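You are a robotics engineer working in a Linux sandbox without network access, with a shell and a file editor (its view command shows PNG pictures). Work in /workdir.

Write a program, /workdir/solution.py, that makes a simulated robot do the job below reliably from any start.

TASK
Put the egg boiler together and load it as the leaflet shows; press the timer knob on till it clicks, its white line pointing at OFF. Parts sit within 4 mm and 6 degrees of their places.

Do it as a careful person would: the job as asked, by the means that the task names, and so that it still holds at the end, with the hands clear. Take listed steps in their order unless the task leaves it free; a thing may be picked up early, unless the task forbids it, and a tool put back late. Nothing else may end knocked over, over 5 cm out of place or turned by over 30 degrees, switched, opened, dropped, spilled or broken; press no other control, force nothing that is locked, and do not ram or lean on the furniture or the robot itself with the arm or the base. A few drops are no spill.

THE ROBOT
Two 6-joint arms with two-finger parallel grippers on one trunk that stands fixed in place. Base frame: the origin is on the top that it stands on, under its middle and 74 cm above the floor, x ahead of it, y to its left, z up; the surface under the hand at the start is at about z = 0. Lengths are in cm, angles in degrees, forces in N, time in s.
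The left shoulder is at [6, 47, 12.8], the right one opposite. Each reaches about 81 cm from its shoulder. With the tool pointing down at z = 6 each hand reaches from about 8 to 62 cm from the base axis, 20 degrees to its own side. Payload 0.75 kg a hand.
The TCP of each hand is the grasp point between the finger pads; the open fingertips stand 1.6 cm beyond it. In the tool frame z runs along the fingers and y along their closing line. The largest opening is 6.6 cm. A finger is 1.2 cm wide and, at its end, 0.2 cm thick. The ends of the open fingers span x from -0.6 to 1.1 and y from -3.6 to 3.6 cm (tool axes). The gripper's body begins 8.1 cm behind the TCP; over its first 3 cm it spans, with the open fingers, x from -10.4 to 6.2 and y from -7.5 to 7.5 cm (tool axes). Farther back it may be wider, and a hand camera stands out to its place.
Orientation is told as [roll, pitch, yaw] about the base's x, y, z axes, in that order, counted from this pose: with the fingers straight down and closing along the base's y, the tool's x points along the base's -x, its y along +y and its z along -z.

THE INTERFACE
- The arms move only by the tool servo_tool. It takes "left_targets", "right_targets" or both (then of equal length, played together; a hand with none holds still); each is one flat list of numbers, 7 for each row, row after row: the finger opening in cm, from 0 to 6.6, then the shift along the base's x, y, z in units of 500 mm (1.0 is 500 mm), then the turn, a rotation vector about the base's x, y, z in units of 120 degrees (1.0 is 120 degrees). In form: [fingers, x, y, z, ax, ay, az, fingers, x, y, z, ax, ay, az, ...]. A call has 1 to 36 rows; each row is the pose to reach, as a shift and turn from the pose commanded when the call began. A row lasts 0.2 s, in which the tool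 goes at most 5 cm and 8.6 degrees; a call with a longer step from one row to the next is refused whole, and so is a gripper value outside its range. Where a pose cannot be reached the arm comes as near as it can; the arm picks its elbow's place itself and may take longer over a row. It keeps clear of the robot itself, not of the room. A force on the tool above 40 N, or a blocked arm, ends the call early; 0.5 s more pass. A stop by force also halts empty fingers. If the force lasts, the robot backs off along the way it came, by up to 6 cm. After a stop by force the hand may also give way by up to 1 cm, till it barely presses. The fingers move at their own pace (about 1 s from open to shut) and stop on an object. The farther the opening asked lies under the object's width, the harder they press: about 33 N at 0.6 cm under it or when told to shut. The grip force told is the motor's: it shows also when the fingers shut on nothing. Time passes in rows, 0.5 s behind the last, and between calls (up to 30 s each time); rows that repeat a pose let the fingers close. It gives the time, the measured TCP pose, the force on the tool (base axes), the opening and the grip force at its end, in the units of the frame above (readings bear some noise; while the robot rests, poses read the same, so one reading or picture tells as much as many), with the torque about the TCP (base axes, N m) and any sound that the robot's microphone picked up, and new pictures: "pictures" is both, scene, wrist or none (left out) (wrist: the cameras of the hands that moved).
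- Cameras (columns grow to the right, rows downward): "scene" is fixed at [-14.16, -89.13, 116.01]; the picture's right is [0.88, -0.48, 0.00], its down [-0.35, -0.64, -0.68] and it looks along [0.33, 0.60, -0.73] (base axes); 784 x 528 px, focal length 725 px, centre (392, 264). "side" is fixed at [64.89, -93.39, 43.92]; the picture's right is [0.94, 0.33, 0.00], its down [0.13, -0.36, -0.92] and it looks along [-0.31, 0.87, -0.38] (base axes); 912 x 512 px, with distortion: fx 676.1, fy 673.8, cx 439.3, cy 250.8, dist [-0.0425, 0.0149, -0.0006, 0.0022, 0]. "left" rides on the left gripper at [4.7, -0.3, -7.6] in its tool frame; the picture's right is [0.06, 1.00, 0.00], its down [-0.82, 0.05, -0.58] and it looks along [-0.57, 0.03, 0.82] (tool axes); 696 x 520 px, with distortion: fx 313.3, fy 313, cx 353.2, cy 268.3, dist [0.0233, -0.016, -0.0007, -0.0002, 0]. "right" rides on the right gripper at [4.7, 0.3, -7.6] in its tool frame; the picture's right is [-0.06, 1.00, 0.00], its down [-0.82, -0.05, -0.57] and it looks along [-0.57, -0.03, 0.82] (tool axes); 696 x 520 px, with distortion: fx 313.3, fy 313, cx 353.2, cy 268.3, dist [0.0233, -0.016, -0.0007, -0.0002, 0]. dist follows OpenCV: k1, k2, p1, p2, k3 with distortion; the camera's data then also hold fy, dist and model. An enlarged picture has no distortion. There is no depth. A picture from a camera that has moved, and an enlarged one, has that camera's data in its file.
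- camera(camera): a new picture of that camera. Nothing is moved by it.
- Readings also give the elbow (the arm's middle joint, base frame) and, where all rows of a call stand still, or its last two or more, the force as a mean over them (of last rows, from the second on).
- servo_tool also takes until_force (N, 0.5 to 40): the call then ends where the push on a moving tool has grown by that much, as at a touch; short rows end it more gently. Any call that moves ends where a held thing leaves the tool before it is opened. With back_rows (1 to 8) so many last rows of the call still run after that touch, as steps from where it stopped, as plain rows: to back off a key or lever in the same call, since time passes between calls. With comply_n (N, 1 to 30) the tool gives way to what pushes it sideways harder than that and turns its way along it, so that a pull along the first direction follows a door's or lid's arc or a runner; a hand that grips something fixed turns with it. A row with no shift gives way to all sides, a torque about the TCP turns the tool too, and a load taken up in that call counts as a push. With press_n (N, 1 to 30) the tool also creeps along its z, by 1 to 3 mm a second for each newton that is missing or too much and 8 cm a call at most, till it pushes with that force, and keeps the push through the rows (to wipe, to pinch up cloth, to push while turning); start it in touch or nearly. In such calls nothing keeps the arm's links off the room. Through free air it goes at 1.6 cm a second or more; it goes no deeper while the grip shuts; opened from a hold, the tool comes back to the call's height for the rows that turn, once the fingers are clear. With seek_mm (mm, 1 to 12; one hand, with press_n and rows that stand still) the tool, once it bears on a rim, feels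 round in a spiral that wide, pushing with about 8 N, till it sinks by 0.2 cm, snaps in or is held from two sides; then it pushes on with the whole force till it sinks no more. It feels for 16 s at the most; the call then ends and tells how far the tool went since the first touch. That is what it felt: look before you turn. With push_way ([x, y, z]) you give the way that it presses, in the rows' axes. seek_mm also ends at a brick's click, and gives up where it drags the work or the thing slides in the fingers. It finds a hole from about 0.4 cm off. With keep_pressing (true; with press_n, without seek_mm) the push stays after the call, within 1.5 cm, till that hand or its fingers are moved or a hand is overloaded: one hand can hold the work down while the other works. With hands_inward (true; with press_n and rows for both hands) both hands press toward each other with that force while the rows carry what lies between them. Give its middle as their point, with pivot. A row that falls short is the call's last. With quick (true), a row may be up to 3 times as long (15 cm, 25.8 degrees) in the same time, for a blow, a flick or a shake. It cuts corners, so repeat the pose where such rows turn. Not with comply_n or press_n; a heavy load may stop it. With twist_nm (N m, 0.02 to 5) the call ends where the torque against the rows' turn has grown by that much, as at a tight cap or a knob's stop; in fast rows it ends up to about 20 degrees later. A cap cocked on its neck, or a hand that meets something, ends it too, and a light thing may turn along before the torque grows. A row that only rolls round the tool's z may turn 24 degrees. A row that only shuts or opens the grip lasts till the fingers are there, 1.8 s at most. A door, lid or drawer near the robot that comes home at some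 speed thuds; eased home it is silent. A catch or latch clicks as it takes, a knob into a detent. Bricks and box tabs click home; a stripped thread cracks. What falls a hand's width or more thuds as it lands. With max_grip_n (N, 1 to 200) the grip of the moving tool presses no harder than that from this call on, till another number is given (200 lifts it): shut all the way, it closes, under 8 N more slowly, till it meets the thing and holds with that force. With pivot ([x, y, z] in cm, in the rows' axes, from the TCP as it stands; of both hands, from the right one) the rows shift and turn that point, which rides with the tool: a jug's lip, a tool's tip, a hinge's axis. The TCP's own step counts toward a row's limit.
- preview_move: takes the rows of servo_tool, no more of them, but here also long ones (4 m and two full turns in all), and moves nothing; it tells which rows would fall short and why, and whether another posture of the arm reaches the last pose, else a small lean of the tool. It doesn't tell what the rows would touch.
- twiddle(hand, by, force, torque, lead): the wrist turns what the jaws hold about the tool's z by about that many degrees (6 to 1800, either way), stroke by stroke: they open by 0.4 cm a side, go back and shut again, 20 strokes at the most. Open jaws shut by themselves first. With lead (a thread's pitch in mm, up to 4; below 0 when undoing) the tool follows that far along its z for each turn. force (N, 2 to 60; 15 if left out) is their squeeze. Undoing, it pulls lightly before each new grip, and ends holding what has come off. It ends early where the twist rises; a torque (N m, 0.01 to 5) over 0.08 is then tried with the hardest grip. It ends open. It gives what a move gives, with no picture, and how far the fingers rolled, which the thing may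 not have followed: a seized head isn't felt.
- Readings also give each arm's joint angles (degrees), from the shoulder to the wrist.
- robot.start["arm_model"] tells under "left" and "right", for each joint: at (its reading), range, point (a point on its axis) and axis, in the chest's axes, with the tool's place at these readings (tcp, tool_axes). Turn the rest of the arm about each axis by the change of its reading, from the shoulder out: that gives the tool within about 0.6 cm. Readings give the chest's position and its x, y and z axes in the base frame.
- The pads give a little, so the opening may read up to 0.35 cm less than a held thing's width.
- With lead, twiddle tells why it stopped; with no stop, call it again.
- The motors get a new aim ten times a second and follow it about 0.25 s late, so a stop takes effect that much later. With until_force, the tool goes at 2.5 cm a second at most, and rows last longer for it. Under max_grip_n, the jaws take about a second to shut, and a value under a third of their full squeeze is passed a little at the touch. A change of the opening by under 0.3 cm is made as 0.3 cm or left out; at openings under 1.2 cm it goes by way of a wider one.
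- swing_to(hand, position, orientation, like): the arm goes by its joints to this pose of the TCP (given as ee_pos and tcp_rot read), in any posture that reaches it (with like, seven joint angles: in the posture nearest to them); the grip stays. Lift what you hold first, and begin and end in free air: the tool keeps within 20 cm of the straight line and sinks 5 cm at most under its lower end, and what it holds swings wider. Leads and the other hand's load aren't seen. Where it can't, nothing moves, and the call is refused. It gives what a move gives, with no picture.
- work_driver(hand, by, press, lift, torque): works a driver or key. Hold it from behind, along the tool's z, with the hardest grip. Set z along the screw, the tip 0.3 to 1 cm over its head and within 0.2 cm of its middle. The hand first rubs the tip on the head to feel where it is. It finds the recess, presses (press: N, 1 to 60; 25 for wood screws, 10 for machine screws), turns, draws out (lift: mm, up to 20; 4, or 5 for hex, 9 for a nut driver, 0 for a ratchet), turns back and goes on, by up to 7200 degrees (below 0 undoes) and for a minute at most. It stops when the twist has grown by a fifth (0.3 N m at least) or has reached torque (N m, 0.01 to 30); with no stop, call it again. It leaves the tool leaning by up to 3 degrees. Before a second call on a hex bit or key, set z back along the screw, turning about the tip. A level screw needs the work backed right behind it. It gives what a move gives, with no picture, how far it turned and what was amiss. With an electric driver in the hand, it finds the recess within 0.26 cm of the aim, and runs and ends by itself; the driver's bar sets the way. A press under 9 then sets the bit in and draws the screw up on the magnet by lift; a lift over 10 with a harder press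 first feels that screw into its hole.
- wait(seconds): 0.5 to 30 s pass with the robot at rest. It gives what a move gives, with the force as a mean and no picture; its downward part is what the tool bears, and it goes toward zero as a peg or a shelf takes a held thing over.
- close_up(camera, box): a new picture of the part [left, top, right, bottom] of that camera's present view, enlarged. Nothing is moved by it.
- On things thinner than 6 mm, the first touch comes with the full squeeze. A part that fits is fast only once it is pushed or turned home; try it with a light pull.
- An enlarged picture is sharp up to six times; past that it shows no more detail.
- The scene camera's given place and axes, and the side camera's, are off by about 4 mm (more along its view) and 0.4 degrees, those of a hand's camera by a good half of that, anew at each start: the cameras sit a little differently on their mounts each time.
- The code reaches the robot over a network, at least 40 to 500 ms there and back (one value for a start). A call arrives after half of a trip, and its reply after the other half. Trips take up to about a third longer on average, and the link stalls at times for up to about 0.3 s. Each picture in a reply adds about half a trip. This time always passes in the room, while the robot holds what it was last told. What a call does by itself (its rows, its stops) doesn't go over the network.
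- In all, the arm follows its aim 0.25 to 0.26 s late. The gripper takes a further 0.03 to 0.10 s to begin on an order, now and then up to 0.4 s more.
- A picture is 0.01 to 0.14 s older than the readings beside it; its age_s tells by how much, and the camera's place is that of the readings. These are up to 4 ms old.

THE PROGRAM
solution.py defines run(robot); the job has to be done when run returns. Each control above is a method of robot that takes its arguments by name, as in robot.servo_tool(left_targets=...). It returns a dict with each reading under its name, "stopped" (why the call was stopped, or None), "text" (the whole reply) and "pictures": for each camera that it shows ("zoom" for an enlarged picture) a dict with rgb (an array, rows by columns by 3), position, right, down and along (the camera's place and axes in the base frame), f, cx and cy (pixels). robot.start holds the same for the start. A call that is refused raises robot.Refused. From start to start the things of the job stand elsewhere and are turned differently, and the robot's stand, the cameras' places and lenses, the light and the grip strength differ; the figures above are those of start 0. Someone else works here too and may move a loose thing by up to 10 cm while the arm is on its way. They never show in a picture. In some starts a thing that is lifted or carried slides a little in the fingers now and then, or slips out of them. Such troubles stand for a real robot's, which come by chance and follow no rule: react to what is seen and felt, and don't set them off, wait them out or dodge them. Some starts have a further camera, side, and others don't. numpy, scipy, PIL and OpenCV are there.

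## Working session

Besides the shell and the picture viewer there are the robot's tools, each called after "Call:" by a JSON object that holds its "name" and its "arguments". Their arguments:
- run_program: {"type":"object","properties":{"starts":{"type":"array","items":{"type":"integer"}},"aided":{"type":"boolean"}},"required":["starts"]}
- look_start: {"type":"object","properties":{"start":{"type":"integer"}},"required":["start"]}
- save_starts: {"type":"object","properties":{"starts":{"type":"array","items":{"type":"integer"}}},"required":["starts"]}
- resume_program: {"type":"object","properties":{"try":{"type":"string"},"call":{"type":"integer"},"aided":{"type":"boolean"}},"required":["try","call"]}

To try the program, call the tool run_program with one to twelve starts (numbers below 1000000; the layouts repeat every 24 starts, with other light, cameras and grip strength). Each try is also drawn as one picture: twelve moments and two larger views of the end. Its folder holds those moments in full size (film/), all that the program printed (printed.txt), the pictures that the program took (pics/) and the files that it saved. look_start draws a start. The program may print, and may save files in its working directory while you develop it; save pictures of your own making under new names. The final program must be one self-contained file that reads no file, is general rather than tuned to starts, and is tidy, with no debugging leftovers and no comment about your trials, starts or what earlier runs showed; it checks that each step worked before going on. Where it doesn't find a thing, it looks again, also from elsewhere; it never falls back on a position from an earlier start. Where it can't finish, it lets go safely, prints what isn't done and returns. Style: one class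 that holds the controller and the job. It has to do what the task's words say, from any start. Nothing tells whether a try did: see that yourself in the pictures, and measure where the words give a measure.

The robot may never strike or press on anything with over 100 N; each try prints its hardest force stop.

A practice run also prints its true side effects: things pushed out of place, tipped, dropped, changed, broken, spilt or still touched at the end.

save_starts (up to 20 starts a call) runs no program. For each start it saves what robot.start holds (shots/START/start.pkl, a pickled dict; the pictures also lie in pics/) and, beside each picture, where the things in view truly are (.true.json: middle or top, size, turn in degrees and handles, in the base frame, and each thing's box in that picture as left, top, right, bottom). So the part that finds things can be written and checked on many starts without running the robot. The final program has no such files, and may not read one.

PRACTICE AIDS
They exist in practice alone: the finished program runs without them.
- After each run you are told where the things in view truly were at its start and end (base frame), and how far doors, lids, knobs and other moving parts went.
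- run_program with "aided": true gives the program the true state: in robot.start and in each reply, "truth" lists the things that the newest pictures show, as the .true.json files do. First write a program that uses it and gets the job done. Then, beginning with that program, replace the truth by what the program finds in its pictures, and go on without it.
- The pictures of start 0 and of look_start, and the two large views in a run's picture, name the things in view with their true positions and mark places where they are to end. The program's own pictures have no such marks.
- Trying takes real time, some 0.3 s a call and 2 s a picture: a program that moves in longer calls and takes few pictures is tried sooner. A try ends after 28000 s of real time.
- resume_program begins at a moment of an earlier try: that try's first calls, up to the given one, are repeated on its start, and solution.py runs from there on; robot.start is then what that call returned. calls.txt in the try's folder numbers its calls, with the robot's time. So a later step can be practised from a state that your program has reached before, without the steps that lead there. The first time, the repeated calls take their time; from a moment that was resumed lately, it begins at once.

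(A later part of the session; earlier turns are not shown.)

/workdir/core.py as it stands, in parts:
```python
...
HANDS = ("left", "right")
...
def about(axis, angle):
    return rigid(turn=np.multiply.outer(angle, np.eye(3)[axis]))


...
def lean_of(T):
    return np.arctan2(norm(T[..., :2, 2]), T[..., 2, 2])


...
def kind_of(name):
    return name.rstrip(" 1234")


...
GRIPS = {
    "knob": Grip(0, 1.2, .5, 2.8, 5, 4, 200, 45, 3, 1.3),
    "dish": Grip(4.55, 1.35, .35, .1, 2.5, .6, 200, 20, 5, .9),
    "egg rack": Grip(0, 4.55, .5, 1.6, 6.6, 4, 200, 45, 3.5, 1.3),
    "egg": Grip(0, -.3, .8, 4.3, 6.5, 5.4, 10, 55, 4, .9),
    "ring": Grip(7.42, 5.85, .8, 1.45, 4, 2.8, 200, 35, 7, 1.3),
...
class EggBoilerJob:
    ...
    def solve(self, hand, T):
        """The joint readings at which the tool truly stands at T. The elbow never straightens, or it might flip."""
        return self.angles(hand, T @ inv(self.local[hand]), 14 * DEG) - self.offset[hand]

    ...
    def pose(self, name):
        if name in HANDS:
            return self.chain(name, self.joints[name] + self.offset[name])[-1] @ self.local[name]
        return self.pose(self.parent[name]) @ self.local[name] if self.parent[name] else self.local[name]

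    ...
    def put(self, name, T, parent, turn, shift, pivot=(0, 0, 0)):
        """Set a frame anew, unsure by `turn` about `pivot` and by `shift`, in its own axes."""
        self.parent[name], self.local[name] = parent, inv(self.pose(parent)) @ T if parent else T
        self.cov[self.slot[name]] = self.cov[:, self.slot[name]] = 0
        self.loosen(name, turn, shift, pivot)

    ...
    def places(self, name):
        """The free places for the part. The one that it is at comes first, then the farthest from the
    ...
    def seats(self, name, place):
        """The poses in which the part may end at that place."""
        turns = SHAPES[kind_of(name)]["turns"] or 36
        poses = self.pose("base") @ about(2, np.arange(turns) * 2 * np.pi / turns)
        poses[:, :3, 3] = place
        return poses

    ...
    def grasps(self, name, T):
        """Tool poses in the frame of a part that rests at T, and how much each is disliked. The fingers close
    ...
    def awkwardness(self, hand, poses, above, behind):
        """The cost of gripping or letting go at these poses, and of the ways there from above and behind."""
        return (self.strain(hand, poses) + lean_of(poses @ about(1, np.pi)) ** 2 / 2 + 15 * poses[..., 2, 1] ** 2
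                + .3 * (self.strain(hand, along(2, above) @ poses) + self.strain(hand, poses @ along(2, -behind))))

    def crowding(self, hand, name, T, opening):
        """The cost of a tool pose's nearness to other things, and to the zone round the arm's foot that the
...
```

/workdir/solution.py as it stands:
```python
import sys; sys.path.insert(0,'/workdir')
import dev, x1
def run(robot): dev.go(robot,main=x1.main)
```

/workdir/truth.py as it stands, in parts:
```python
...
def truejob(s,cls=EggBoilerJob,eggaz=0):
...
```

```bash
cd /workdir; sed -n 850,1270p core.py
```

```text
            points, gaps = moved(poses, gripper_cloud(self.opening[hand])), self.room(poses, self.opening[hand])
            if load:
                carried = moved(poses @ self.local[load], SHAPES[kind_of(load)]["hull"])
                points, gaps = np.hstack([points, carried]), np.minimum(gaps, self.clearance(carried).min(1))
            gaps = np.minimum(gaps, norm(points[:, ::5, None] - other).min((1, 2)) - 8)
            from_ends, lowest = poses[:, None, :3, 3] - ends[:, :3, 3], points[..., 2].min(1)
            wanted = np.minimum(2, (np.minimum(gaps[[0, -1]], 1) - .2 + .25 * norm(from_ends)).min(1))
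            floor = np.minimum(11, (lowest[[0, -1]] - .5 + .5 * norm(from_ends[..., :2])).min(1))
            spare = min((gaps - wanted).min(), (lowest - floor).min() / 4)
            if spare > best[0] + .05:
                best = spare, waypoints
            if spare >= 0:
                break
        self.drive(hand, best[1], pace, 2)

    def drive(self, hand, waypoints, pace, rest=1):
        if not self.follow(hand, self.paced(hand, waypoints, pace), rest):
            raise Setback(f"the {hand} arm was stopped: {self.reading['stopped']}")

    def glide(self, hand, T, tolerance=.12, tries=5, pace=1.2):
        """Go straight to a pose, and correct what is left until the tool is within the tolerance."""
        for _ in range(tries):
            if self.miss(hand, T) > tolerance:
                self.drive(hand, self.straight(hand, self.pose(hand), T), pace)

    def miss(self, hand, T):
        """How far the fingers, or the middle of what they hold, are from where they would be at T."""
        load = self.held(hand)
        point = self.local[load][:, 3] if load else np.array([0, 0, 1, 1])
        return norm(((self.pose(hand) - T) @ point)[:3] * (1, 1, .6))

    def fingers(self, hand, opening, force=200):
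        self.opening[hand] = opening
        self.follow(hand, [self.joints[hand]], rest=2, max_grip_n=force)
        return self.reading[hand + "_gripper_width"]

    def park(self, hand):
        side = np.sign(self.shoulder[hand][1])
        T = rigid(self.shoulder[hand] + (20, -4 * side, 15)) @ about(2, -.2 * side) @ about(1, np.pi)
        if self.miss(hand, T) > 3:
            self.travel(hand, T)

    # ------------------------------------------------------------ planning

    def places(self, name):
        """The free places for the part. The one that it is at comes first, then the farthest from the
        arm, which would be hard to fill later."""
        support, places = SEATS[kind_of(name)]
        at = {n: self.pose(n)[:3, 3] for n in self.known() if kind_of(n) == kind_of(name)}
        side = np.sign(sum(point[1] for n, point in at.items() if n not in self.done))
        shoulder = self.shoulder["left" if side > 0 else "right"]
        return sorted((p for p in moved(self.pose(support), np.array(places, float))
                       if all(norm(p - point) > 2 for n, point in at.items() if n != name)),
                      key=lambda p: (norm(p - at.get(name, 0)) > 2, -norm(p - shoulder)))

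    def seats(self, name, place):
        """The poses in which the part may end at that place."""
        turns = SHAPES[kind_of(name)]["turns"] or 36
        poses = self.pose("base") @ about(2, np.arange(turns) * 2 * np.pi / turns)
        poses[:, :3, 3] = place
        return poses

    def stops(self, name):
        """Poses in which the part can be set down to be gripped anew: an egg leaning in a hole of its
        rack, the knob turned round where it stands or on the cup rack."""
        T, turns = self.pose(name), about(2, np.arange(0, 360, 20) * DEG)
        if kind_of(name) == "egg":
            leans = DEG * np.array([25, 45, 65, 90])
            leans = leans[(leans < max(lean_of(T) - 15 * DEG, 26 * DEG)) | (lean_of(T) > 75 * DEG)]
            tilted = along(0, -.5 * np.sin(1.75 * leans)) @ about(1, -leans) @ about(2, -np.arctan2(T[2, 1], T[2, 0]))
            return (rigid(self.places(name))[:, None, None] @ turns[:, None] @ tilted).reshape(-1, 4, 4)
        spots = [T[:3, 3]]
        if name == "knob" and "cup rack" in self.local:
            spots += list(moved(self.pose("cup rack"), np.array([(4.3, 0, .4), (-4.3, 0, .4)])))
        return (rigid(spots)[:, None] @ turns).reshape(-1, 4, 4)

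    def grasps(self, name, T):
        """Tool poses in the frame of a part that rests at T, and how much each is disliked. The fingers close
        on the level; so they may take a lying egg askew or by its ends."""
        grip = GRIPS[kind_of(name)]
        frame = along(2, grip.z)
        if kind_of(name) == "egg":
            frame = inv(T) @ rigid((T @ frame)[:3, 3]) @ about(2, np.arctan2(T[1, 2], T[0, 2]))
        leans = np.linspace(-1, 1, 25)
        swing, lean, side = (a.ravel() for a in np.meshgrid(
            np.arange(0, 360, 10) * DEG, leans * (1 + np.abs(leans)) / 2 * grip.lean * DEG, np.unique([grip.r, -grip.r])))
        poses = frame @ about(2, swing) @ along(1, side) @ about(1, np.pi - lean) @ rigid((-.35, 0, grip.reach - 1.6))
        skew = np.abs(poses[:, 2, 1])
        dislike = 12 * np.minimum(skew, .55) ** 2
        for tried in self.tried:
            apart = norm(turn_of(T @ poses @ inv(tried))) / .4 + norm((T @ poses - tried)[:, :3, 3]) / 4
            dislike += 3 * np.exp(-apart ** 2)
        keep = (skew < .55) | (skew > .93)
        return poses[keep], dislike[keep]

    def awkwardness(self, hand, poses, above, behind):
        """The cost of gripping or letting go at these poses, and of the ways there from above and behind."""
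        return (self.strain(hand, poses) + lean_of(poses @ about(1, np.pi)) ** 2 / 2 + 15 * poses[..., 2, 1] ** 2
                + .3 * (self.strain(hand, along(2, above) @ poses) + self.strain(hand, poses @ along(2, -behind))))

    def crowding(self, hand, name, T, opening):
        """The cost of a tool pose's nearness to other things, and to the zone round the arm's foot that the
        robot keeps out of."""
        key = hand, opening, (T * 50).round().astype(int).tobytes()
        if key not in self.gaps:
            points = moved(self.chain(hand, self.solve(hand, T))[-1], gripper_cloud(6.6)) - self.shoulder[hand] * (1, 1, 0)
            gap = (norm(np.maximum(np.abs(points) - (3.2, 2.4, 3.9), 0)).min() - 8) / 1.5
            if gap > .1:
                gap = min(gap, self.room(T, GRIPS[kind_of(name)].width, [name]))
            if gap > .1:
                gap = min(gap, self.room(T @ along(2, [0, -2, -5]), opening, [name]).min())
            self.gaps[key] = 4 * max(1 - gap, 0) ** 2 if gap > .1 else np.inf
        return self.gaps[key]

    def plans(self, name, T, goals, hands=HANDS, limit=20):
        """Yields (cost, hand, index of the goal, grasp) that take the part from T to a goal, the best first.
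        Without T the part is in the hand already."""
        grip, ready = GRIPS[kind_of(name)], []
        grasps, dislike = (inv(self.local[name])[None], 0) if T is None else self.grasps(name, T)
        places = goals[:, None] @ grasps
        cost = np.array([dislike + self.awkwardness(hand, places, grip.above, 4)
                         + (0 if T is None else self.awkwardness(hand, T @ grasps, 3, 6)) for hand in hands])
        for h, goal, grasp in zip(*np.unravel_index(np.argsort(cost, axis=None)[:(cost < limit).sum()], cost.shape)):
            total = cost[h, goal, grasp]
            while ready and ready[0][0] <= total:
                *best, index = heapq.heappop(ready)
                yield *best, grasps[index]
            if T is not None:
                total += self.crowding(hands[h], name, T @ grasps[grasp], grip.come)
            if total < limit:
                total += self.crowding(hands[h], name, places[goal, grasp], grip.go)
            if total < limit:
                heapq.heappush(ready, (total, hands[h], goal, grasp))
        yield from ((*best, grasps[index]) for *best, index in sorted(ready))

    def route(self, name):
        """The next move for the part: (hand, grasp, stop), with no stop where it goes straight to its seat."""
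        seats, stops, self.gaps, weighed = self.seats(name, self.places(name)[0]), self.stops(name), {}, {}
        best = next(((cost, hand, grasp, None) for cost, hand, _, grasp in self.plans(name, self.pose(name), seats)), (np.inf,))
        for cost, hand, k, grasp in self.plans(name, self.pose(name), stops) if best[0] > 4 else ():
            if cost + 3 > best[0] or np.isfinite(list(weighed.values())).sum() > 5:
                break
            if k not in weighed:
                onward = self.seats(name, stops[k, :3, 3]) if kind_of(name) == "egg" else seats
                weighed[k] = next(self.plans(name, stops[k], onward, limit=10), (np.inf,))[0]
                if cost + weighed[k] + 2 < best[0]:
                    best = cost + weighed[k] + 2, hand, grasp, stops[k]
        if len(best) == 1:
            raise Setback(f"no grasp brings the {name} to its place")
        return best[1:]

    # ------------------------------------------------------------ the job

    def scan(self, camera):
        """Track the loose parts in a whole picture, and search it for those that are missing."""
        view = self.picture(camera)
        for name in sorted(PARTS, key=lambda n: (n not in self.local, "rack" not in n)):
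            if name not in self.local:
                if name != "dish" or "base" in self.local:  # the base's bare floor looks like the dish
                    self.discover(view, name)
            elif name in self.known() and not self.parent[name] and self.shown(view, name) > .9:
                before = self.snapshot()
                seen = self.look(camera, name) if kind_of(name) == "egg" else self.track(view, name)
                if seen is False and not self.discover(view, name):
                    self.restore(before)

    def survey(self):
        """Look the table over with both hands, which also calibrates them; each time from other sides."""
        turn, self.surveys = (0, 30, -30)[self.surveys % 3], self.surveys + 1
        for hand in HANDS:
            self.park(hand)
        for hand in HANDS:
            side = np.sign(self.shoulder[hand][1])
            for x, y, slant, swing in ((37, 0, 25, 15), (27, 22, 5, 0), (23, 38, 0, 45), (46, 36, 15, -45), (44, 16, 25, 0)):
                self.travel(hand, self.viewpoint(hand, np.array([x, y * side, 0]), 38, (slant + abs(turn) / 2) * DEG,
                                                 (swing + turn) * side * DEG))
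                if y == 0 and not turn:
                    self.find_fingers(hand)
                self.scan(hand)
            self.park(hand)

    def locate(self, name):
        """Find a part anew: from above its last place and from two sides, then all over the table."""
        if name in self.known():
            near = self.middle(name)
            hand = min(HANDS, key=lambda h: norm(self.pose(h)[:3, 3] - near) + norm(self.shoulder[h] - near))
            near[2] = min(near[2], 6 * (norm(near[:2] - self.middle("base")[:2]) < 12))
            self.forget(name)
            for slant, swing in ((10, 0), (30, 45), (30, -45)):
                self.travel(hand, self.viewpoint(hand, near, 38, slant * DEG, swing * DEG))
                if self.discover(self.picture(hand), name):
                    return
        self.survey()
        if name not in self.local:
            raise Setback(f"the {name} is nowhere to be seen")

    def watch(self, like, *names):
        """Track parts like this one, and what they are to rest on, with both hands' cameras. Gives
        those that one of them shows."""
        support, seen = SEATS[kind_of(like)][0], set()
        names = list(dict.fromkeys(("base", support, *names)))
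        self.unsettle(support, .01 if support == "base" else .06)
        for hand in HANDS:
            view = self.picture(hand, self.hull(*names))
            seen |= {name for name in names if view and self.track(view, name)}
        return seen

    def look_out(self, hand, name, span, slant):
        T = self.viewpoint(hand, np.mean(moved(self.pose(SEATS[kind_of(name)][0]), np.array(SEATS[kind_of(name)][1])), 0)
                           + (0, 0, 2), span, slant * DEG)
        if self.miss(hand, T) > 4:
            self.travel(hand, T)

    def approach(self, name):
        """Bring a hand before the part, planning anew until a close look bears the plan out. The other
        hand stands by to watch the boiler."""
        for _ in range(5):
            hand, grasp, stop = self.route(name)
            self.hand, planned = hand, self.pose(name)
            self.tried.append(planned @ grasp)
            if planned[1, 3] * np.sign(self.shoulder[hand][1]) > -6:
                self.look_out(other_of(hand), name, 36, 55)
            else:
                self.park(other_of(hand))
            self.travel(hand, planned @ grasp @ along(2, -6))
            self.unsettle(name, .1)
            if not self.look(hand, name):
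                self.locate(name)
            elif norm(turn_of(inv(planned) @ self.pose(name))) < 8 * DEG and norm((planned - self.pose(name))[:3, 3]) < 1.5:
                return hand, grasp, stop
            else:
                self.tried.pop()
        raise Setback(f"the {name} is not seen from close by")

    def gripping(self, hand, name):
        over = self.reading[hand + "_gripper_width"] - GRIPS[kind_of(name)].width
        return -.6 < over < (1.7 if kind_of(name) == "egg" else .6)

    def pick(self, name, hand, grasp):
        """Take the part up with this grasp and learn how it lies in the fingers."""
        grip = GRIPS[kind_of(name)]
        self.opening[hand] = grip.come
        self.begun.add(name)
        self.glide(hand, self.pose(name) @ grasp @ along(2, -2.5), .25)
        self.unsettle(name, .05)
        if not self.look(hand, name):
            raise Setback(f"the {name} is not where it was")
        self.glide(hand, self.pose(name) @ grasp)
        if self.miss(hand, self.pose(name) @ grasp) > .5:
            raise Setback(f"the hand does not get to the {name}")
        self.fingers(hand, 0, grip.force)
        if not self.gripping(hand, name):
            raise Setback(f"the fingers missed the {name}")
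        T = self.source = self.pose(name)
        T = self.pose(hand) @ along(1, -(inv(self.pose(hand)) @ T @ grasp)[1, 3]) @ inv(self.pose(hand)) @ T
        self.put(name, T, hand, 3 * DEG, .15, grasp[:3, 3])
        self.votes.pop(name, None)
        if not self.fast(name):
            self.glide(hand, along(2, 3) @ self.pose(hand), 1)
        if not self.look(hand, name):
            raise Setback(f"the {name} is not seen in the fingers")

    def place(self, name, hand, stop):
        """Carry the held part to its seat, or to a stop on the way there, and let go of it."""
        grip, support = GRIPS[kind_of(name)], SEATS[kind_of(name)][0]
        goals, self.gaps = self.seats(name, self.places(name)[0]) if stop is None else stop[None], {}
        plan = next(self.plans(name, None, goals, [hand]), None)
        if not plan:
            raise Setback(f"the {name} cannot be brought to its place")
        seat, pressed = inv(self.pose(support)) @ goals[plan[2]], name == "knob" and stop is None

        def aim(height):
            return along(2, height) @ self.pose(support) @ seat @ inv(self.local[name])

        def check():
            """Tells how far the part's highest corner is over its place."""
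            self.unsettle(name, .05)
            seen = self.watch(name, name)
            if name not in seen or not self.gripping(hand, name):
                raise Setback(f"the {name} is not seen in the fingers")
            if not seen & {"base", support}:
                raise Setback("the boiler is not where it was")
            return (self.hull(name) - moved(self.pose(support) @ seat, SHAPES[kind_of(name)]["hull"]))[:, 2].max()

        def lower():
            self.glide(hand, aim(grip.enters + 1), .3, 1, .6)
            check()
            self.glide(hand, aim(grip.enters), .1, 5, .6)
            self.glide(hand, aim(.1), 0, 1, .6)
            if pressed:
                self.press(hand, 6)
            return check() < (.4 if pressed else .55)

        if not self.fast(name):
            self.travel(hand, aim(grip.above), 3)
            check()
            if not any(lower() for _ in range(4)):
                raise Setback(f"the {name} does not go in")
        if pressed:
            for force in (12, 18, 25, 33, 38):
                if not self.clicked:
                    self.press(hand, force)
            check()
        self.glide(hand, aim(0), .07 if kind_of(name) in ("egg", "knob") else .12, 4, .6)
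        self.put(name, self.pose(support) @ seat, support, 2 * DEG, (.2, .2, .1))
        if kind_of(name) == "egg":
            self.put(name, self.pose(name), support, (.1, .1, .01), .06 if stop is None else .3, (0, 0, -.65))
            self.votes[name] = 6. * (AXES @ self.pose(name)[:3, 2] < .9)
        self.let_go(hand, max(grip.go, self.reading[hand + "_gripper_width"] + .5))

    def press(self, hand, force):
        self.follow(hand, [self.joints[hand]] * 10, press_n=force, push_way=[0, 0, -1])

    def fast(self, name):
        """Whether this is the knob and has clicked on, so that it may be turned but not lifted."""
        return name == "knob" and self.clicked

    def let_go(self, hand, opening):
        self.fingers(hand, min(opening, 6.6))
        self.glide(hand, self.pose(hand) @ along(2, -4), 1, 2)
        self.opening[hand] = 6.6

    def put_back(self, hand):
        """After a setback, set down what is still held where it came from, and draw the hand back."""
        name = self.held(hand)
        if name and self.gripping(hand, name) and not self.fast(name):
            self.glide(hand, along(2, 2) @ self.pose(hand), 1, 1)
            self.travel(hand, along(2, 3) @ self.source @ inv(self.local[name]), 3)
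            self.glide(hand, along(2, .2) @ self.source @ inv(self.local[name]), .2, 2, .6)
        if name:
            self.put_loose(name, self.pose(name))
        if self.opening[hand] < 6.6:
            self.let_go(hand, GRIPS[kind_of(name)].come if name else self.reading[hand + "_gripper_width"] + 2)

    def move(self, name):
        """Bring the part to its place, or a step nearer to it, and see where it has come to rest."""
        hand, grasp, stop = self.approach(name)
        self.pick(name, hand, grasp)
        self.place(name, hand, stop)
        self.review(name, hand)

    def review(self, name, hand):
        """Look at the boiler and the parts of this kind on it, from further sides if one doesn't show."""
        names = [n for n in self.known() if kind_of(n) == kind_of(name) and self.parent[n]]
        for other in names:
            if other != name:
                self.loosen(other, (.03, .03, 0), .01, (0, 0, -.65))
        unseen = ["base", *names]
        for span, slant in ((28, 30), (34, 55), (32, 5)):
            if unseen:
                self.look_out(hand, name, span, slant)
                seen = self.watch(name, *names)
                unseen = [n for n in unseen if n not in seen]
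        for other in unseen:
            self.locate(other)

    def recover(self, name):
        """After a setback, free the hand and see where the part and the boiler are."""
        self.put_back(self.hand)
        if "base" not in self.local:
            self.locate("base")
        self.locate(name)
        self.review(name, self.hand)

    def misfit(self, name):
        """How far the part is from its place, where 1 is the 4 mm or 6 degrees that are allowed."""
        if name not in self.known() or self.parent[name] in (None, *HANDS) or name == "knob" and not self.clicked:
            return np.inf
        T, seats = self.pose(name), self.seats(name, self.places(name)[0])
        turn = norm(turn_of(inv(T) @ seats)).min() if SHAPES[kind_of(name)]["turns"] else lean_of(inv(seats[0]) @ T)
        middle = moved(seats[0], SHAPES[kind_of(name)]["middle"][None])[0]
        return max(norm(self.middle(name) - middle) / .4, turn / (6 * DEG))

    def install(self, kind):
        """Seat all the parts of one kind. The margin asked for shrinks with each further try. Eggs that
        lie come first, while there is room to raise them."""
        names = [name for name in PARTS if kind_of(name) == kind]
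        tries, troubled, self.tried = dict.fromkeys(names, 0), None, []
        while True:
            self.done -= set(names)
            self.done |= {n for n in names if self.misfit(n) < min(.4 + .15 * tries[n], .9)}
            left = [n for n in names if n not in self.done]
            if not troubled and not left:
                return
            name = troubled or max(left, key=lambda n: 99 if n not in self.known() else
                                   50 * (lean_of(self.pose(n)) > .3) - norm(self.middle(n) - self.middle("base")))
            tries[name] += 1
            if tries[name] > 10:
                self.done.discard(name)
                raise Setback(f"the {name} could not be seated")
            try:
                if troubled or name not in self.known():
                    self.recover(name)
                else:
                    self.move(name)
                troubled = None
            except (Setback, self.robot.Refused) as setback:
                print(f"Trying again: {setback}.")
                troubled = name

    def assemble(self):
        for kind in SEATS:
            if not any(kind_of(name) == kind for name in self.done):
                self.install(kind)

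    def run(self):
        for step in (self.survey, self.assemble, lambda: self.put_back(self.hand), *(partial(self.park, h) for h in HANDS)):
            try:
                step()
            except (Setback, self.robot.Refused) as setback:
                print(f"Stopping: {setback}.")
        left = [name for name in PARTS[1:] if name not in self.done]
        print("Not in place: " + ", ".join(left) + "." if left else "The egg boiler is put together and loaded.")


def run(robot):
    EggBoilerJob(robot).run()
```

```bash
cd /workdir; cat dev.py; cat t2.py; cat truth.py; cat ed.py
```

```text
import sys, os, pickle, time, traceback
sys.path.insert(0,'/workdir')
from core import *
import core
np.set_printoptions(suppress=True,precision=2,linewidth=170)
NAMES={'egg boiler base':'base','water dish':'dish','red egg rack':'egg rack','white cup rack':'cup rack','poaching cup':'cup','timer knob':'knob','steam ring':'ring','boiler lid':'lid','white egg':'egg'}
def truth_mid(t):
    return np.array(t['centre'],float)
class Rec:
    """records replies (pictures by index) so that a run can be replayed offline"""
    def __init__(s,robot): s._r=robot; s.start=robot.start; s.Refused=robot.Refused; s.calls=[]; s.nz=0; s.truth=robot.start.get('truth'); s.t={}; s.alltruth={}
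    def __getattr__(s,k):
        f=getattr(s._r,k)
        def g(**kw):
            t=time.time(); r=f(**kw); s.t[k]=s.t.get(k,0)+time.time()-t
            d={a:b for a,b in r.items() if a!='pictures'}; d['pictures']={a:{x:y for x,y in p.items() if x!='rgb'} for a,p in r.get('pictures',{}).items()}
            if 'zoom' in d['pictures']: d['nz']=s.nz; s.nz+=1
            if r.get('truth'): s.truth=r['truth']; s.alltruth.update({(t['name'],tuple(np.round(t['centre']))):t for t in s.truth})
            s.calls.append((k,kw,d)); return r
        return g
class Dev(EggBoilerJob):
    depth=0; fits=None; keep=True
    def __init__(s,robot):
        s.fits=[]; super().__init__(robot)
    def log(s,*a): print('[%d z%d]'%(len(s.robot.calls)+getattr(s.robot,'base',0),s.robot.nz-1),*a)
    def state(s): return dict(more=dict(begun=set(s.begun),done=set(s.done)),snap=s.snapshot(),joints=dict(s.joints),reading={k:v for k,v in s.reading.items() if k not in('pictures','text','arm_model')})
    def err(s,name):
        if not s.robot.truth or name not in s.local or name in HANDS: return ''
        m=s.middle(name); c=[t for t in s.robot.truth if NAMES.get(t['name'])==kind_of(name)]
        if not c: return 'no truth'
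        t=min(c,key=lambda t:norm(truth_mid(t)-m)); T=s.pose(name); tilt=np.degrees(np.arccos(np.clip(T[2,2],-1,1)))
        if name=='cup rack': m=moved(T,np.array([[0,0,2.3]]))[0]
        if name=='knob': m=moved(T,np.array([[0,0,.9]]))[0]
        if name=='base': m=moved(T,np.array([[2.5,0,3.9]]))[0]
        if kind_of(name)=='cup': m=moved(T,np.array([[0,0,1.4]]))[0]
        o='err %s tilt %.1f/%s'%(m-truth_mid(t),tilt,t['tilt']); n=SHAPES[kind_of(name)]['turns']
        if n: p=360/n; o+=' yaw %.1f'%((np.degrees(np.arctan2(T[1,0],T[0,0]))-(t['yaw']-90)+p/2)%p-p/2)
        return o
    def picture(s,*a,**k):
        v=super().picture(*a,**k)
        if v: v['nz']=s.robot.nz-1
        return v
    def fit(s,view,name,*a,**k):
        r=super().fit(view,name,*a,**k); s.sup=r; s.sups=getattr(s,"sups",[])+[None if r is None else round(float(r),2)]
        return r
    def rec(s,op,view,name,pre,res,**k):
        if s.keep:
            pre['snap']=pre['snap'][:3]+({k:v.astype(np.float32) for k,v in pre['snap'][3].items()},pre['snap'][4])
            s.fits.append(dict(op=op,view={a:b for a,b in view.items() if a not in('image',)},name=name,pre=pre,post=s.snapshot()[:3],res=res,sups=s.sups,truth=s.robot.truth,**k))
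    def track(s,view,name):
        pre=s.state(); s.sups=[]; r=super().track(view,name)
        if r is not None: s.log('track',view['frame'][:5]+str(view['nz']),name,r,s.sups,s.err(name)); s.rec('track',view,name,pre,r)
        return r
    def find(s,view,name,*a,**k):
        pre=s.state(); s.sups=[]; r=super().find(view,name,*a,**k)
        if r or s.sups and max(x or 0 for x in s.sups)>.3: s.log('find',view['frame'][:5]+str(view['nz']),name,r,s.sups,s.err(name))
        s.rec('find',view,name,pre,r,args=a)
        return r
    def find_fingers(s,hand):
        T=s.local[hand+' camera']; r=super().find_fingers(hand); D=s.local[hand+' camera']
        s.log('fingers',hand,r,round(s.sup,2),D[:3,3]-T[:3,3],np.degrees(turn_of(D@inv(T)))); return r
    def rel(s,name,ref='base'):
        D=inv(s.pose(ref))@s.pose(name); return '%s in %s %s turn %s'%(name,ref,D[:3,3],np.degrees(turn_of(D)) if SHAPES[kind_of(name)]['turns'] else D[:2,2]*57.3)
    def follow(s,hand,path,*a,**k):
        r=super().follow(hand,path,*a,**k); extra=[l for l in s.reading['text'].split('\n') if l and not l.startswith(('left_','right_','chest','clock','truth','left j','right j'))]
        if not r or extra: s.log('FOLLOW',r,extra)
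        return r
    def glide(s,hand,T,*a,**k):
        s.misses=[]; r=super().glide(hand,T,*a,**k); D=T@inv(s.pose(hand))
        s.log('glide',a,np.array([m for m,p in zip(s.misses,[None]+s.misses) if m!=p]),'left',(T-s.pose(hand))[:3,3],np.degrees(turn_of(D)),'F',s.reading[hand+'_force']); return r
    def miss(s,hand,T):
        r=super().miss(hand,T); s.misses=getattr(s,'misses',[])+[r]; return r
    def travel(s,hand,T,*a,**k):
        t=s.reading['clock']; t0=time.process_time(); r=super().travel(hand,T,*a,**k); s.log('travel',hand,T[:3,3],'q',np.degrees(s.joints[hand]).round(),'miss',(T-s.pose(hand))[:3,3],'%.1fs cpu %.1f'%(s.reading['clock']-t,time.process_time()-t0)); return r
    def fingers(s,hand,*a,**k):
        r=super().fingers(hand,*a,**k); s.log('fingers',a,r,s.reading[hand+'_finger_force']); return r
    def route(s,name):
        r=super().route(name); A=s.pose(name)@r[1]; s.grasp=r[1]; s.log('ROUTE',name,r[0],'z',A[:3,2],'y',A[:3,1],'stop' if r[2] is not None else '',s.middle(name)); return r
    def look(s,camera,*names,**k):
        r=super().look(camera,*names,**k); n=names[-1]
        if n in s.local and s.parent[n] in HANDS:
            D=s.local[n]@s.grasp; s.log('  in hand: shift',D[:3,3],'turn',np.degrees(turn_of(D)),'|',s.rel(n))
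        elif n in s.local and s.parent[n]: s.log('  placed:',s.rel(n))
        return r
    def survey(s):
        super().survey()
        for n in PARTS:
            if n not in s.local: s.log('MISSING',n)
    def watch(s,like,*names):
        r=super().watch(like,*names)
        for n in names:
            if s.parent[n] in HANDS:
                D=s.local[n]@s.grasp; s.log('  in hand: shift',D[:3,3],'turn',np.degrees(turn_of(D)),'|',s.rel(n),s.true(n))
            else: s.log('  placed:',s.rel(n),'misfit %.2f'%s.misfit(n),s.true(n))
        return r
    def true(s,n):
        t=s.robot.truth
        if not t: return ''
        s.base_t=next((x for x in t if x['name']=='egg boiler base'),getattr(s,'base_t',None)); c=[x for x in t if NAMES.get(x['name'])==kind_of(n)]
        if not c or not s.base_t: return ''
        x=min(c,key=lambda x:norm(truth_mid(x)-s.middle(n))); B=rigid(s.base_t['centre'])@about(2,(s.base_t['yaw']-90)*DEG)@rigid((-2.5,0,-3.9))
        return 'TRUE %s tilt %s yaw %s'%(moved(inv(B),truth_mid(x)[None])[0],x['tilt'],(x['yaw']-s.base_t['yaw']+180)%360-180)
    def locate(s,name): s.log('LOCATE',name); return super().locate(name)
    def move(s,name): s.log('MOVE',name); return super().move(name)
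    def install(s,name):
        d={k:v for k,v in s.__dict__.items() if k not in('robot','fits')}; d['reading']={k:v for k,v in s.reading.items() if k!='pictures'}
        n=len(s.robot.calls)+s.robot.base
        if CK: pickle.dump(d,open('ck_%d.pkl'%n,'wb'))
        s.log('INSTALL',name,'call',n,'clock',s.reading['clock']); r=super().install(name)
        for m in s.known():
            if kind_of(m)==name: s.log('DONE',s.rel(m),'misfit %.2f'%s.misfit(m),s.true(m))
CK=True
def go(robot,cls=Dev,main=None,resume=None):
    rec=Rec(robot); t=time.time(); rec.base=0
    if resume:
        import glob
        d=glob.glob('/workdir/runs/%03d_*'%resume[0])[0]; job=cls.__new__(cls); job.__dict__.update(pickle.load(open(d+'/ck_%d.pkl'%resume[1],'rb'))); job.robot=rec; job.fits=[]; rec.base=resume[1]
        rec.start=pickle.load(open(d+'/rec.pkl','rb'))['start']; job.note(robot.start) if 'left_ee_pos' in robot.start else 0
        main=main or cls.run; job.survey=lambda:job.__dict__.pop("survey")
    else: job=cls(rec)
    try: (main or cls.run)(job)
    except Exception: traceback.print_exc(file=sys.stdout)
    print('offsets',{h:np.degrees(job.offset[h]) for h in HANDS})
    st=rec.start
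    pickle.dump(dict(start=st,calls=rec.calls,fits=job.fits,end=job.state()),open('rec.pkl','wb'))
    print('real %.0f s'%(time.time()-t),{k:round(v) for k,v in rec.t.items()})
    print(' '*2000)
from truth import *
import time,sys
f=lambda T:round(np.degrees(np.arccos(min(1,-T[2,2]))))
only='-e' in sys.argv; args=[a for a in sys.argv[1:] if a!='-e']
for az in map(float,args[0].split(',')):
  for s in map(int,args[1:]):
    j=truejob(s,eggaz=az*DEG); out=[]
    eggs=sorted([n for n in j.known() if kind_of(n)=='egg'],key=lambda n:j.pose(n)[2,2])
    for n in PARTS[1:4]+eggs+PARTS[8:]:
        if n not in j.local:
            out.append(n+' unseen'); j.put(n,rigid((30,20,1)),None,.01,.1); j.put(n,j.seats(n,j.places(n)[0])[0],None,.01,.1); j.done.add(n); continue
        o=n; show=not only or lean_of(j.pose(n))>.5
        for k in range(4*show):
            t=time.time()
            try: h,G,goal=j.route(n)
            except RuntimeError: o+=' NONE'; break
            t=time.time()-t; goals=j.seats(n,j.places(n)[0]) if goal is None else goal[None]; p=next(j.plans(n,j.pose(n),goals))
            o+=' %s %.1f %d>%d'%(h[0],p[0],f(j.pose(n)@p[3]),f(goals[p[2]]@p[3]))+(' sk%.1f'%abs(G[2,1]) if abs(G[2,1])>.1 else '')+(' (%.0fs)'%t if t>3 else '')
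            if goal is None: break
            j.put(n,goal,None,.01,.1); o+=' STOP%d'%np.degrees(lean_of(goal))
        if show: out.append(o)
        j.put(n,j.seats(n,j.places(n)[0])[0],None,.01,.1); j.done.add(n)
    print(int(az),s,' | '.join(out),flush=True)
import glob,json,pickle
from core import *
import dev
def things(s):
    T={}
    for f in glob.glob(f'/workdir/shots/{s}/pics/*.true.json'):
        d=json.load(open(f)); d=d if isinstance(d,list) else d.get('things',d)
        for t in d: T[(t['name'],tuple(t['centre']))]=t
    return list(T.values())
def truejob(s,cls=EggBoilerJob,eggaz=0):
    class R: start=pickle.load(open(f'/workdir/shots/{s}/start.pkl','rb')); calls=[]; nz=0; truth=None
    j=cls(R); cnt={}
    for t in things(s):
        k=dev.NAMES.get(t['name'])
        if not k: continue
        cnt[k]=cnt.get(k,0)+1; n=k+' %d'%cnt[k] if k in('egg','cup') else k
        T=rigid(t['centre'])@about(2,(t['yaw']-90)*DEG)
        if k=='egg': T=T@about(2,eggaz)@about(1,t['tilt']*DEG)
        else: T=T@along(2,-t['size'][2]/2)
        if k=='base': T=T@along(0,-2.5)
        j.put(n,T,None,.01,.1)
    return j
"""tiny edit helpers: from ed import *; load('core.py'); rep(a,b); swap(start,end,new); store()"""
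S={}
def load(f): S['f']=f; S['s']=open(f).read()
def rep(a,b,n=1):
    assert S['s'].count(a)==n,(a,S['s'].count(a)); S['s']=S['s'].replace(a,b)
def swap(start,end,new):
    s=S['s']; assert s.count(start)==1,(start,s.count(start)); i=s.index(start); k=s.index(end,i); S['s']=s[:i]+new+s[k:]
def store(): open(S['f'],'w').write(S['s'])
```

```bash
cd /workdir; printf "import sys; sys.path.insert(0,'/workdir')\nimport dev\ndef run(robot): dev.go(robot)\n" > solution.py; cp core.py core_v5.py
cat > /tmp/t.py <<'E'
import sys; sys.path.insert(0,'/workdir')
from truth import *
for s in range(24):
    j=truejob(s); o=''
    for n in ('base','knob','dish','egg rack','ring','cup rack','lid'):
        if n in j.local:
            T=j.pose(n); o+=' %s(%.0f,%.0f,%.0f|%.0f)'%(n,*T[:3,3],np.degrees(np.arctan2(T[1,0],T[0,0])))
    print(s,o)
E
OMP_NUM_THREADS=1 python3 /tmp/t.py
```

```text
0  base(40,0,0|-180) knob(41,-12,1|-127) dish(26,-40,1|-79) egg rack(29,20,1|-180) ring(51,43,1|133) cup rack(27,-20,1|-180) lid(51,-36,1|-35)
1  base(40,0,0|-180) knob(51,3,0|-88) dish(28,-35,1|70) egg rack(31,20,1|176) ring(52,42,1|175) cup rack(29,-20,1|-180) lid(51,-32,1|7)
2  base(41,0,0|-176) knob(39,-22,1|-134) dish(25,-38,1|176) egg rack(29,20,1|-180) ring(53,35,1|179) cup rack(28,-20,1|176) lid(50,-38,1|86)
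3  base(40,0,0|-180) knob(39,-18,1|-22) dish(25,-40,1|-88) egg rack(28,19,1|178) ring(49,39,1|-75) cup rack(28,-20,1|-178) lid(44,-36,1|-178)
4  base(38,-1,-0|-179) knob(52,-18,1|94) dish(25,-38,1|-103) egg rack(29,19,1|179) ring(50,38,1|-108) cup rack(29,-20,1|-179) lid(52,-39,1|96)
5  base(39,-0,-0|177) knob(38,-17,1|-103) dish(26,-38,1|-178) egg rack(29,20,1|-180) ring(50,41,1|128) cup rack(27,-20,1|-178) lid(50,-42,0|28)
6  base(42,5,-0|-177) knob(47,-15,1|15) dish(26,-32,1|-180) egg rack(29,24,1|-180) ring(52,47,0|-153) cup rack(28,-14,1|-180) lid(52,-36,1|-38)
7  base(43,5,-0|-177) knob(40,-10,1|-153) dish(27,-31,1|-73) egg rack(29,24,1|-180) ring(55,42,1|-55) cup rack(27,-15,1|-178) lid(43,-30,1|-178)
8  base(42,-1,-0|-179) knob(49,-17,1|-13) dish(25,-38,1|-23) egg rack(29,18,1|179) ring(50,42,1|-112) cup rack(29,-20,1|-180) lid(45,-36,1|-180)
9  base(40,-5,-0|177) knob(40,-22,1|-94) dish(25,-43,1|-178) egg rack(29,14,1|-180) ring(50,30,1|-87) cup rack(27,-25,1|-178) lid(45,-38,1|83)
10  base(41,-2,0|179) knob(40,-16,1|163) dish(26,-38,1|-180) egg rack(29,20,1|179) ring(51,44,0|-13) cup rack(28,-20,1|-180) lid(54,-35,1|10)
11  base(40,0,0|-180) knob(49,-22,1|21) dish(29,-35,1|20) egg rack(29,20,1|-179) ring(52,40,1|168) cup rack(27,-18,1|-85) lid(52,-42,1|-121)
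12  base(38,0,0|-176) knob(51,-17,1|-147) dish(27,-37,1|-68) egg rack(30,19,1|-180) ring(54,39,1|-39) cup rack(28,-20,1|-180) lid(52,-41,1|141)
13  base(40,1,0|178) knob(37,-13,1|-75) dish(27,-35,1|-82) egg rack(29,20,1|-180) ring(55,36,1|-91) cup rack(27,-18,1|-180) lid(50,-39,1|-6)
14  base(38,1,0|178) knob(48,-18,1|-165) dish(27,-39,1|58) egg rack(29,20,1|-180) ring(45,46,1|5) cup rack(29,-20,1|-180) lid(45,-36,1|-180)
15  base(39,-0,0|178) knob(49,-13,1|-130) dish(26,-38,1|-123) egg rack(29,20,1|178) ring(54,41,0|75) cup rack(29,-20,1|-180) lid(55,-36,1|168)
16  base(38,-4,0|178) knob(52,-11,-0|-170) dish(30,-42,1|16) egg rack(29,14,1|-180) ring(44,34,1|-179) cup rack(33,-27,1|-3) lid(54,-41,1|140)
17  base(33,0,0|-7) knob(51,-19,1|-172) dish(28,-38,1|-180) egg rack(29,20,1|-180) ring(48,41,1|152) cup rack(29,-20,1|-180) lid(51,-32,1|100)
18  base(40,-1,0|179) knob(40,-19,1|86) dish(26,-38,1|179) egg rack(31,19,1|88) ring(49,45,1|-179) cup rack(27,-20,1|90) lid(52,-33,1|-101)
19  base(38,0,-0|177) knob(43,-13,1|-170) dish(26,-36,1|60) egg rack(29,20,1|-180) ring(51,37,1|145) cup rack(29,-20,1|-180) lid(48,-31,1|3)
20  base(39,-0,0|-180) knob(52,-15,1|-147) dish(25,-39,1|151) egg rack(29,20,1|-180) ring(44,37,1|-180) cup rack(31,-18,1|-95) lid(50,-32,1|2)
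21  base(38,0,0|-180) knob(47,-12,1|27) dish(26,-39,1|-178) egg rack(29,20,1|-180) ring(50,39,1|158) cup rack(28,-20,1|-178) lid(52,-39,1|-91)
22  base(39,-6,-0|-177) knob(41,-25,1|-93) dish(26,-40,1|-2) egg rack(29,14,1|-180) ring(53,32,1|-87) cup rack(29,-25,1|-180) lid(55,-43,1|-41)
23  base(36,1,0|2) knob(50,-12,1|28) dish(28,-38,1|-180) egg rack(29,20,1|-180) ring(56,34,1|88) cup rack(27,-20,1|2) lid(55,-37,1|-38)
```

View /workdir/start0/pics/000_scene.png

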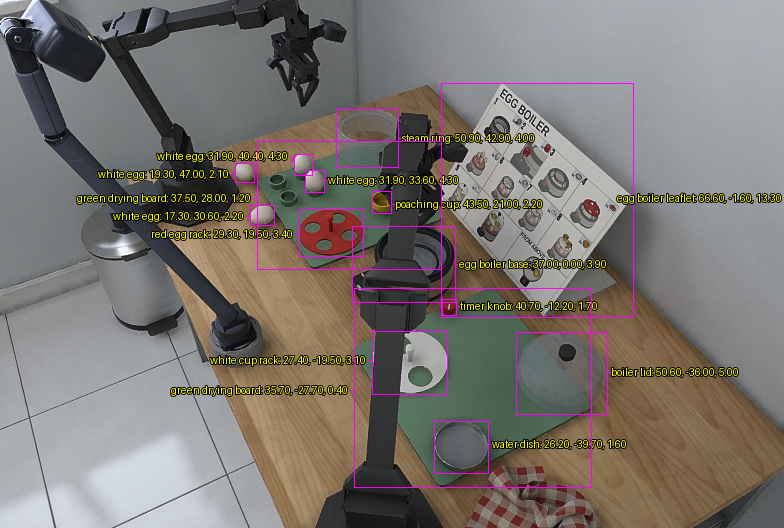

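```bash
cd /workdir; cat > /tmp/t.py <<'E'
import sys; sys.path.insert(0,'/workdir')
from truth import *
np.set_printoptions(suppress=True,precision=2,linewidth=170)
def diag(s,name,pre=()):
    j=truejob(s)
    for n in pre: j.put(n,j.seats(n,j.places(n)[0])[0],None,.01,.1); j.done.add(n)
    T=j.pose(name); grasps,dis=j.grasps(name,T); seats=j.seats(name,j.places(name)[0]); grip=GRIPS[kind_of(name)]
    print('==',s,name,T[:3,3],seats[0][:3,3])
    for h in HANDS:
        a=j.awkwardness(h,T@grasps,3,6); b=j.awkwardness(h,seats[:,None]@grasps,grip.above,4)
        print(h,'pick feasible',np.isfinite(a).sum(),'place feasible',np.isfinite(b).sum(),'both',np.isfinite(a+b).sum())
        for lab,c,P,op in (('pick',a,T@grasps,grip.come),('place',b.ravel(),(seats[:,None]@grasps).reshape(-1,4,4),grip.go)):
            o=[]
            for i in np.argsort(c)[:400]:
                if np.isfinite(c[i]):
                    cr=j.crowding(h,name,P[i],op)
                    o.append((c[i]+cr,c[i],cr,np.degrees(lean_of(P[i]@about(1,np.pi))),np.degrees(np.arctan2(P[i][1,1],P[i][0,1])),np.degrees(j.solve(h,P[i])).round()))
            o.sort(key=lambda x:x[0]); print('  ',lab,len(o),'free',sum(np.isfinite(x[0]) for x in o))
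            for x in o[:4]: print('      ',np.array(x[:5]),x[5])
diag(1,'knob'); diag(23,'knob'); diag(7,'dish',['knob'])
E
OMP_NUM_THREADS=1 python3 /tmp/t.py
```

```text
== 1 knob [51.3  3.4  0. ] [28.63 -0.    3.05]
left pick feasible 161 place feasible 673 both 130
   pick 161 free 0
       [  inf  0.07   inf 20.78 42.  ] [-43.  60.  43.  -2.  56.   5.]
       [  inf  0.07   inf 20.78 52.  ] [-45.  60.  43.   3.  56.  -8.]
       [  inf  0.08   inf 20.78 32.  ] [-42.  61.  42.  -7.  57.  18.]
       [  inf  0.08   inf 20.78 62.  ] [-46.  61.  42.   7.  58. -21.]
   place 400 free 134
       [ 0.59  0.1   0.49  0.   90.  ] [-64.  49.  55.   0.  76. -64.]
       [ 0.66  0.1   0.56  2.03 90.  ] [-63.  50.  53.  -2.  77. -63.]
       [ 0.67  0.1   0.56  2.03 90.  ] [-65.  49.  56.   2.  74. -65.]
       [ 0.67  0.07  0.6   2.03 80.  ] [-65.  49.  56.   2.  74. -55.]
right pick feasible 61 place feasible 673 both 29
   pick 61 free 0
       [   inf   0.18    inf  34.38 142.  ] [47. 63. 42.  4. 41. -7.]
       [   inf   0.19    inf  34.38 132.  ] [49. 63. 42. -6. 41. 11.]
       [   inf   0.22    inf  34.38 152.  ] [ 45.  64.  40.  14.  43. -24.]
       [   inf   0.23    inf  34.38 122.  ] [ 51.  64.  39. -15.  44.  27.]
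   place 400 free 134
       [ 0.59  0.1   0.49  0.   90.  ] [64. 49. 55. -0. 76. 64.]
       [ 0.66  0.1   0.56  2.03 90.  ] [63. 50. 53.  2. 77. 63.]
       [ 0.67  0.1   0.56  2.03 90.  ] [65. 49. 56. -2. 74. 65.]
       [  0.67   0.07   0.6    2.03 100.  ] [65. 49. 56. -2. 74. 55.]
== 23 knob [ 50.  -11.8   0.8] [46.96  1.49  3.05]
left pick feasible 5 place feasible 195 both 5
   pick 5 free 0
       [  inf  1.23   inf 45.   38.  ] [-54.  73.  27.   2.  36.  -3.]
       [  inf  1.52   inf 45.   28.  ] [-51.  73.  25. -13.  38.  18.]
       [  inf  1.73   inf 45.   48.  ] [-56.  74.  24.  16.  39. -22.]
       [    inf    1.94     inf   45.   -132.  ] [-56.  72.  28.  17.  37. 156.]
   place 195 free 0
       [  inf  0.06   inf 16.88 42.  ] [-48.  58.  41.   0.  64.  -0.]
       [  inf  0.07   inf 16.88 32.  ] [-47.  58.  41.  -4.  65.  12.]
       [  inf  0.07   inf 16.88 52.  ] [-49.  58.  41.   4.  65. -12.]
       [  inf  0.07   inf 20.78 42.  ] [-48.  54.  48.   0.  56.  -0.]
right pick feasible 499 place feasible 132 both 112
   pick 400 free 367
       [  0.01   0.01   0.     4.38 128.  ] [39. 57. 45. -0. 74.  1.]
       [  0.01   0.01   0.     7.03 128.  ] [39. 55. 49. -0. 69.  1.]
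       [  0.01   0.01   0.     4.38 138.  ] [ 38.  57.  45.   1.  74. -10.]
       [  0.01   0.01   0.     4.38 118.  ] [39. 57. 45. -1. 74. 11.]
   place 132 free 0
       [  inf   0.1   inf  25.  142. ] [49. 57. 45.  1. 53. -3.]
       [  inf   0.1   inf  25.  132. ] [51. 57. 45. -5. 54. 11.]
       [  inf   0.1   inf  25.  152. ] [ 48.  57.  44.   7.  55. -17.]
       [   inf   0.12    inf  25.   122.  ] [ 53.  58.  43. -10.  56.  25.]
== 7 dish [ 27.4 -31.3   0.8] [42.8   5.13  4.  ]
left pick feasible 0 place feasible 32220 both 0
   pick 0 free 0
   place 400 free 400
       [ 1.81  0.01  1.8   3.13 23.  ] [-53.  52.  48.  -1.  77.  14.]
       [ 1.81  0.01  1.8   3.13 23.  ] [-53.  52.  48.  -1.  77.  14.]
       [ 1.81  0.01  1.8   3.13 23.  ] [-53.  52.  48.  -1.  77.  14.]
       [ 1.81  0.01  1.8   3.13 23.  ] [-53.  52.  48.  -1.  77.  14.]
right pick feasible 1680 place feasible 1872 both 1776
   pick 400 free 394
       [  0.   0.   0.   0. 117.] [ 26.   7. 124.  -0.  49.  -1.]
       [  0.   0.   0.   0. 137.] [ 46.   7. 124.   0.  49.  -1.]
       [  0.    0.    0.    0.9 117. ] [ 26.   8. 123.  -0.  50.  -1.]
       [  0.    0.    0.    0.9 117. ] [ 26.   7. 124.   0.  48.  -1.]
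   place 400 free 0
       [   inf   0.16    inf  20.   173.  ] [ 56.  58.  40.  10.  65. -30.]
       [   inf   0.16    inf  20.   173.  ] [ 56.  58.  40.  10.  65. -30.]
       [   inf   0.16    inf  20.   173.  ] [ 56.  58.  40.  10.  65. -30.]
       [   inf   0.16    inf  20.   173.  ] [ 56.  58.  40.  10.  65. -30.]
```

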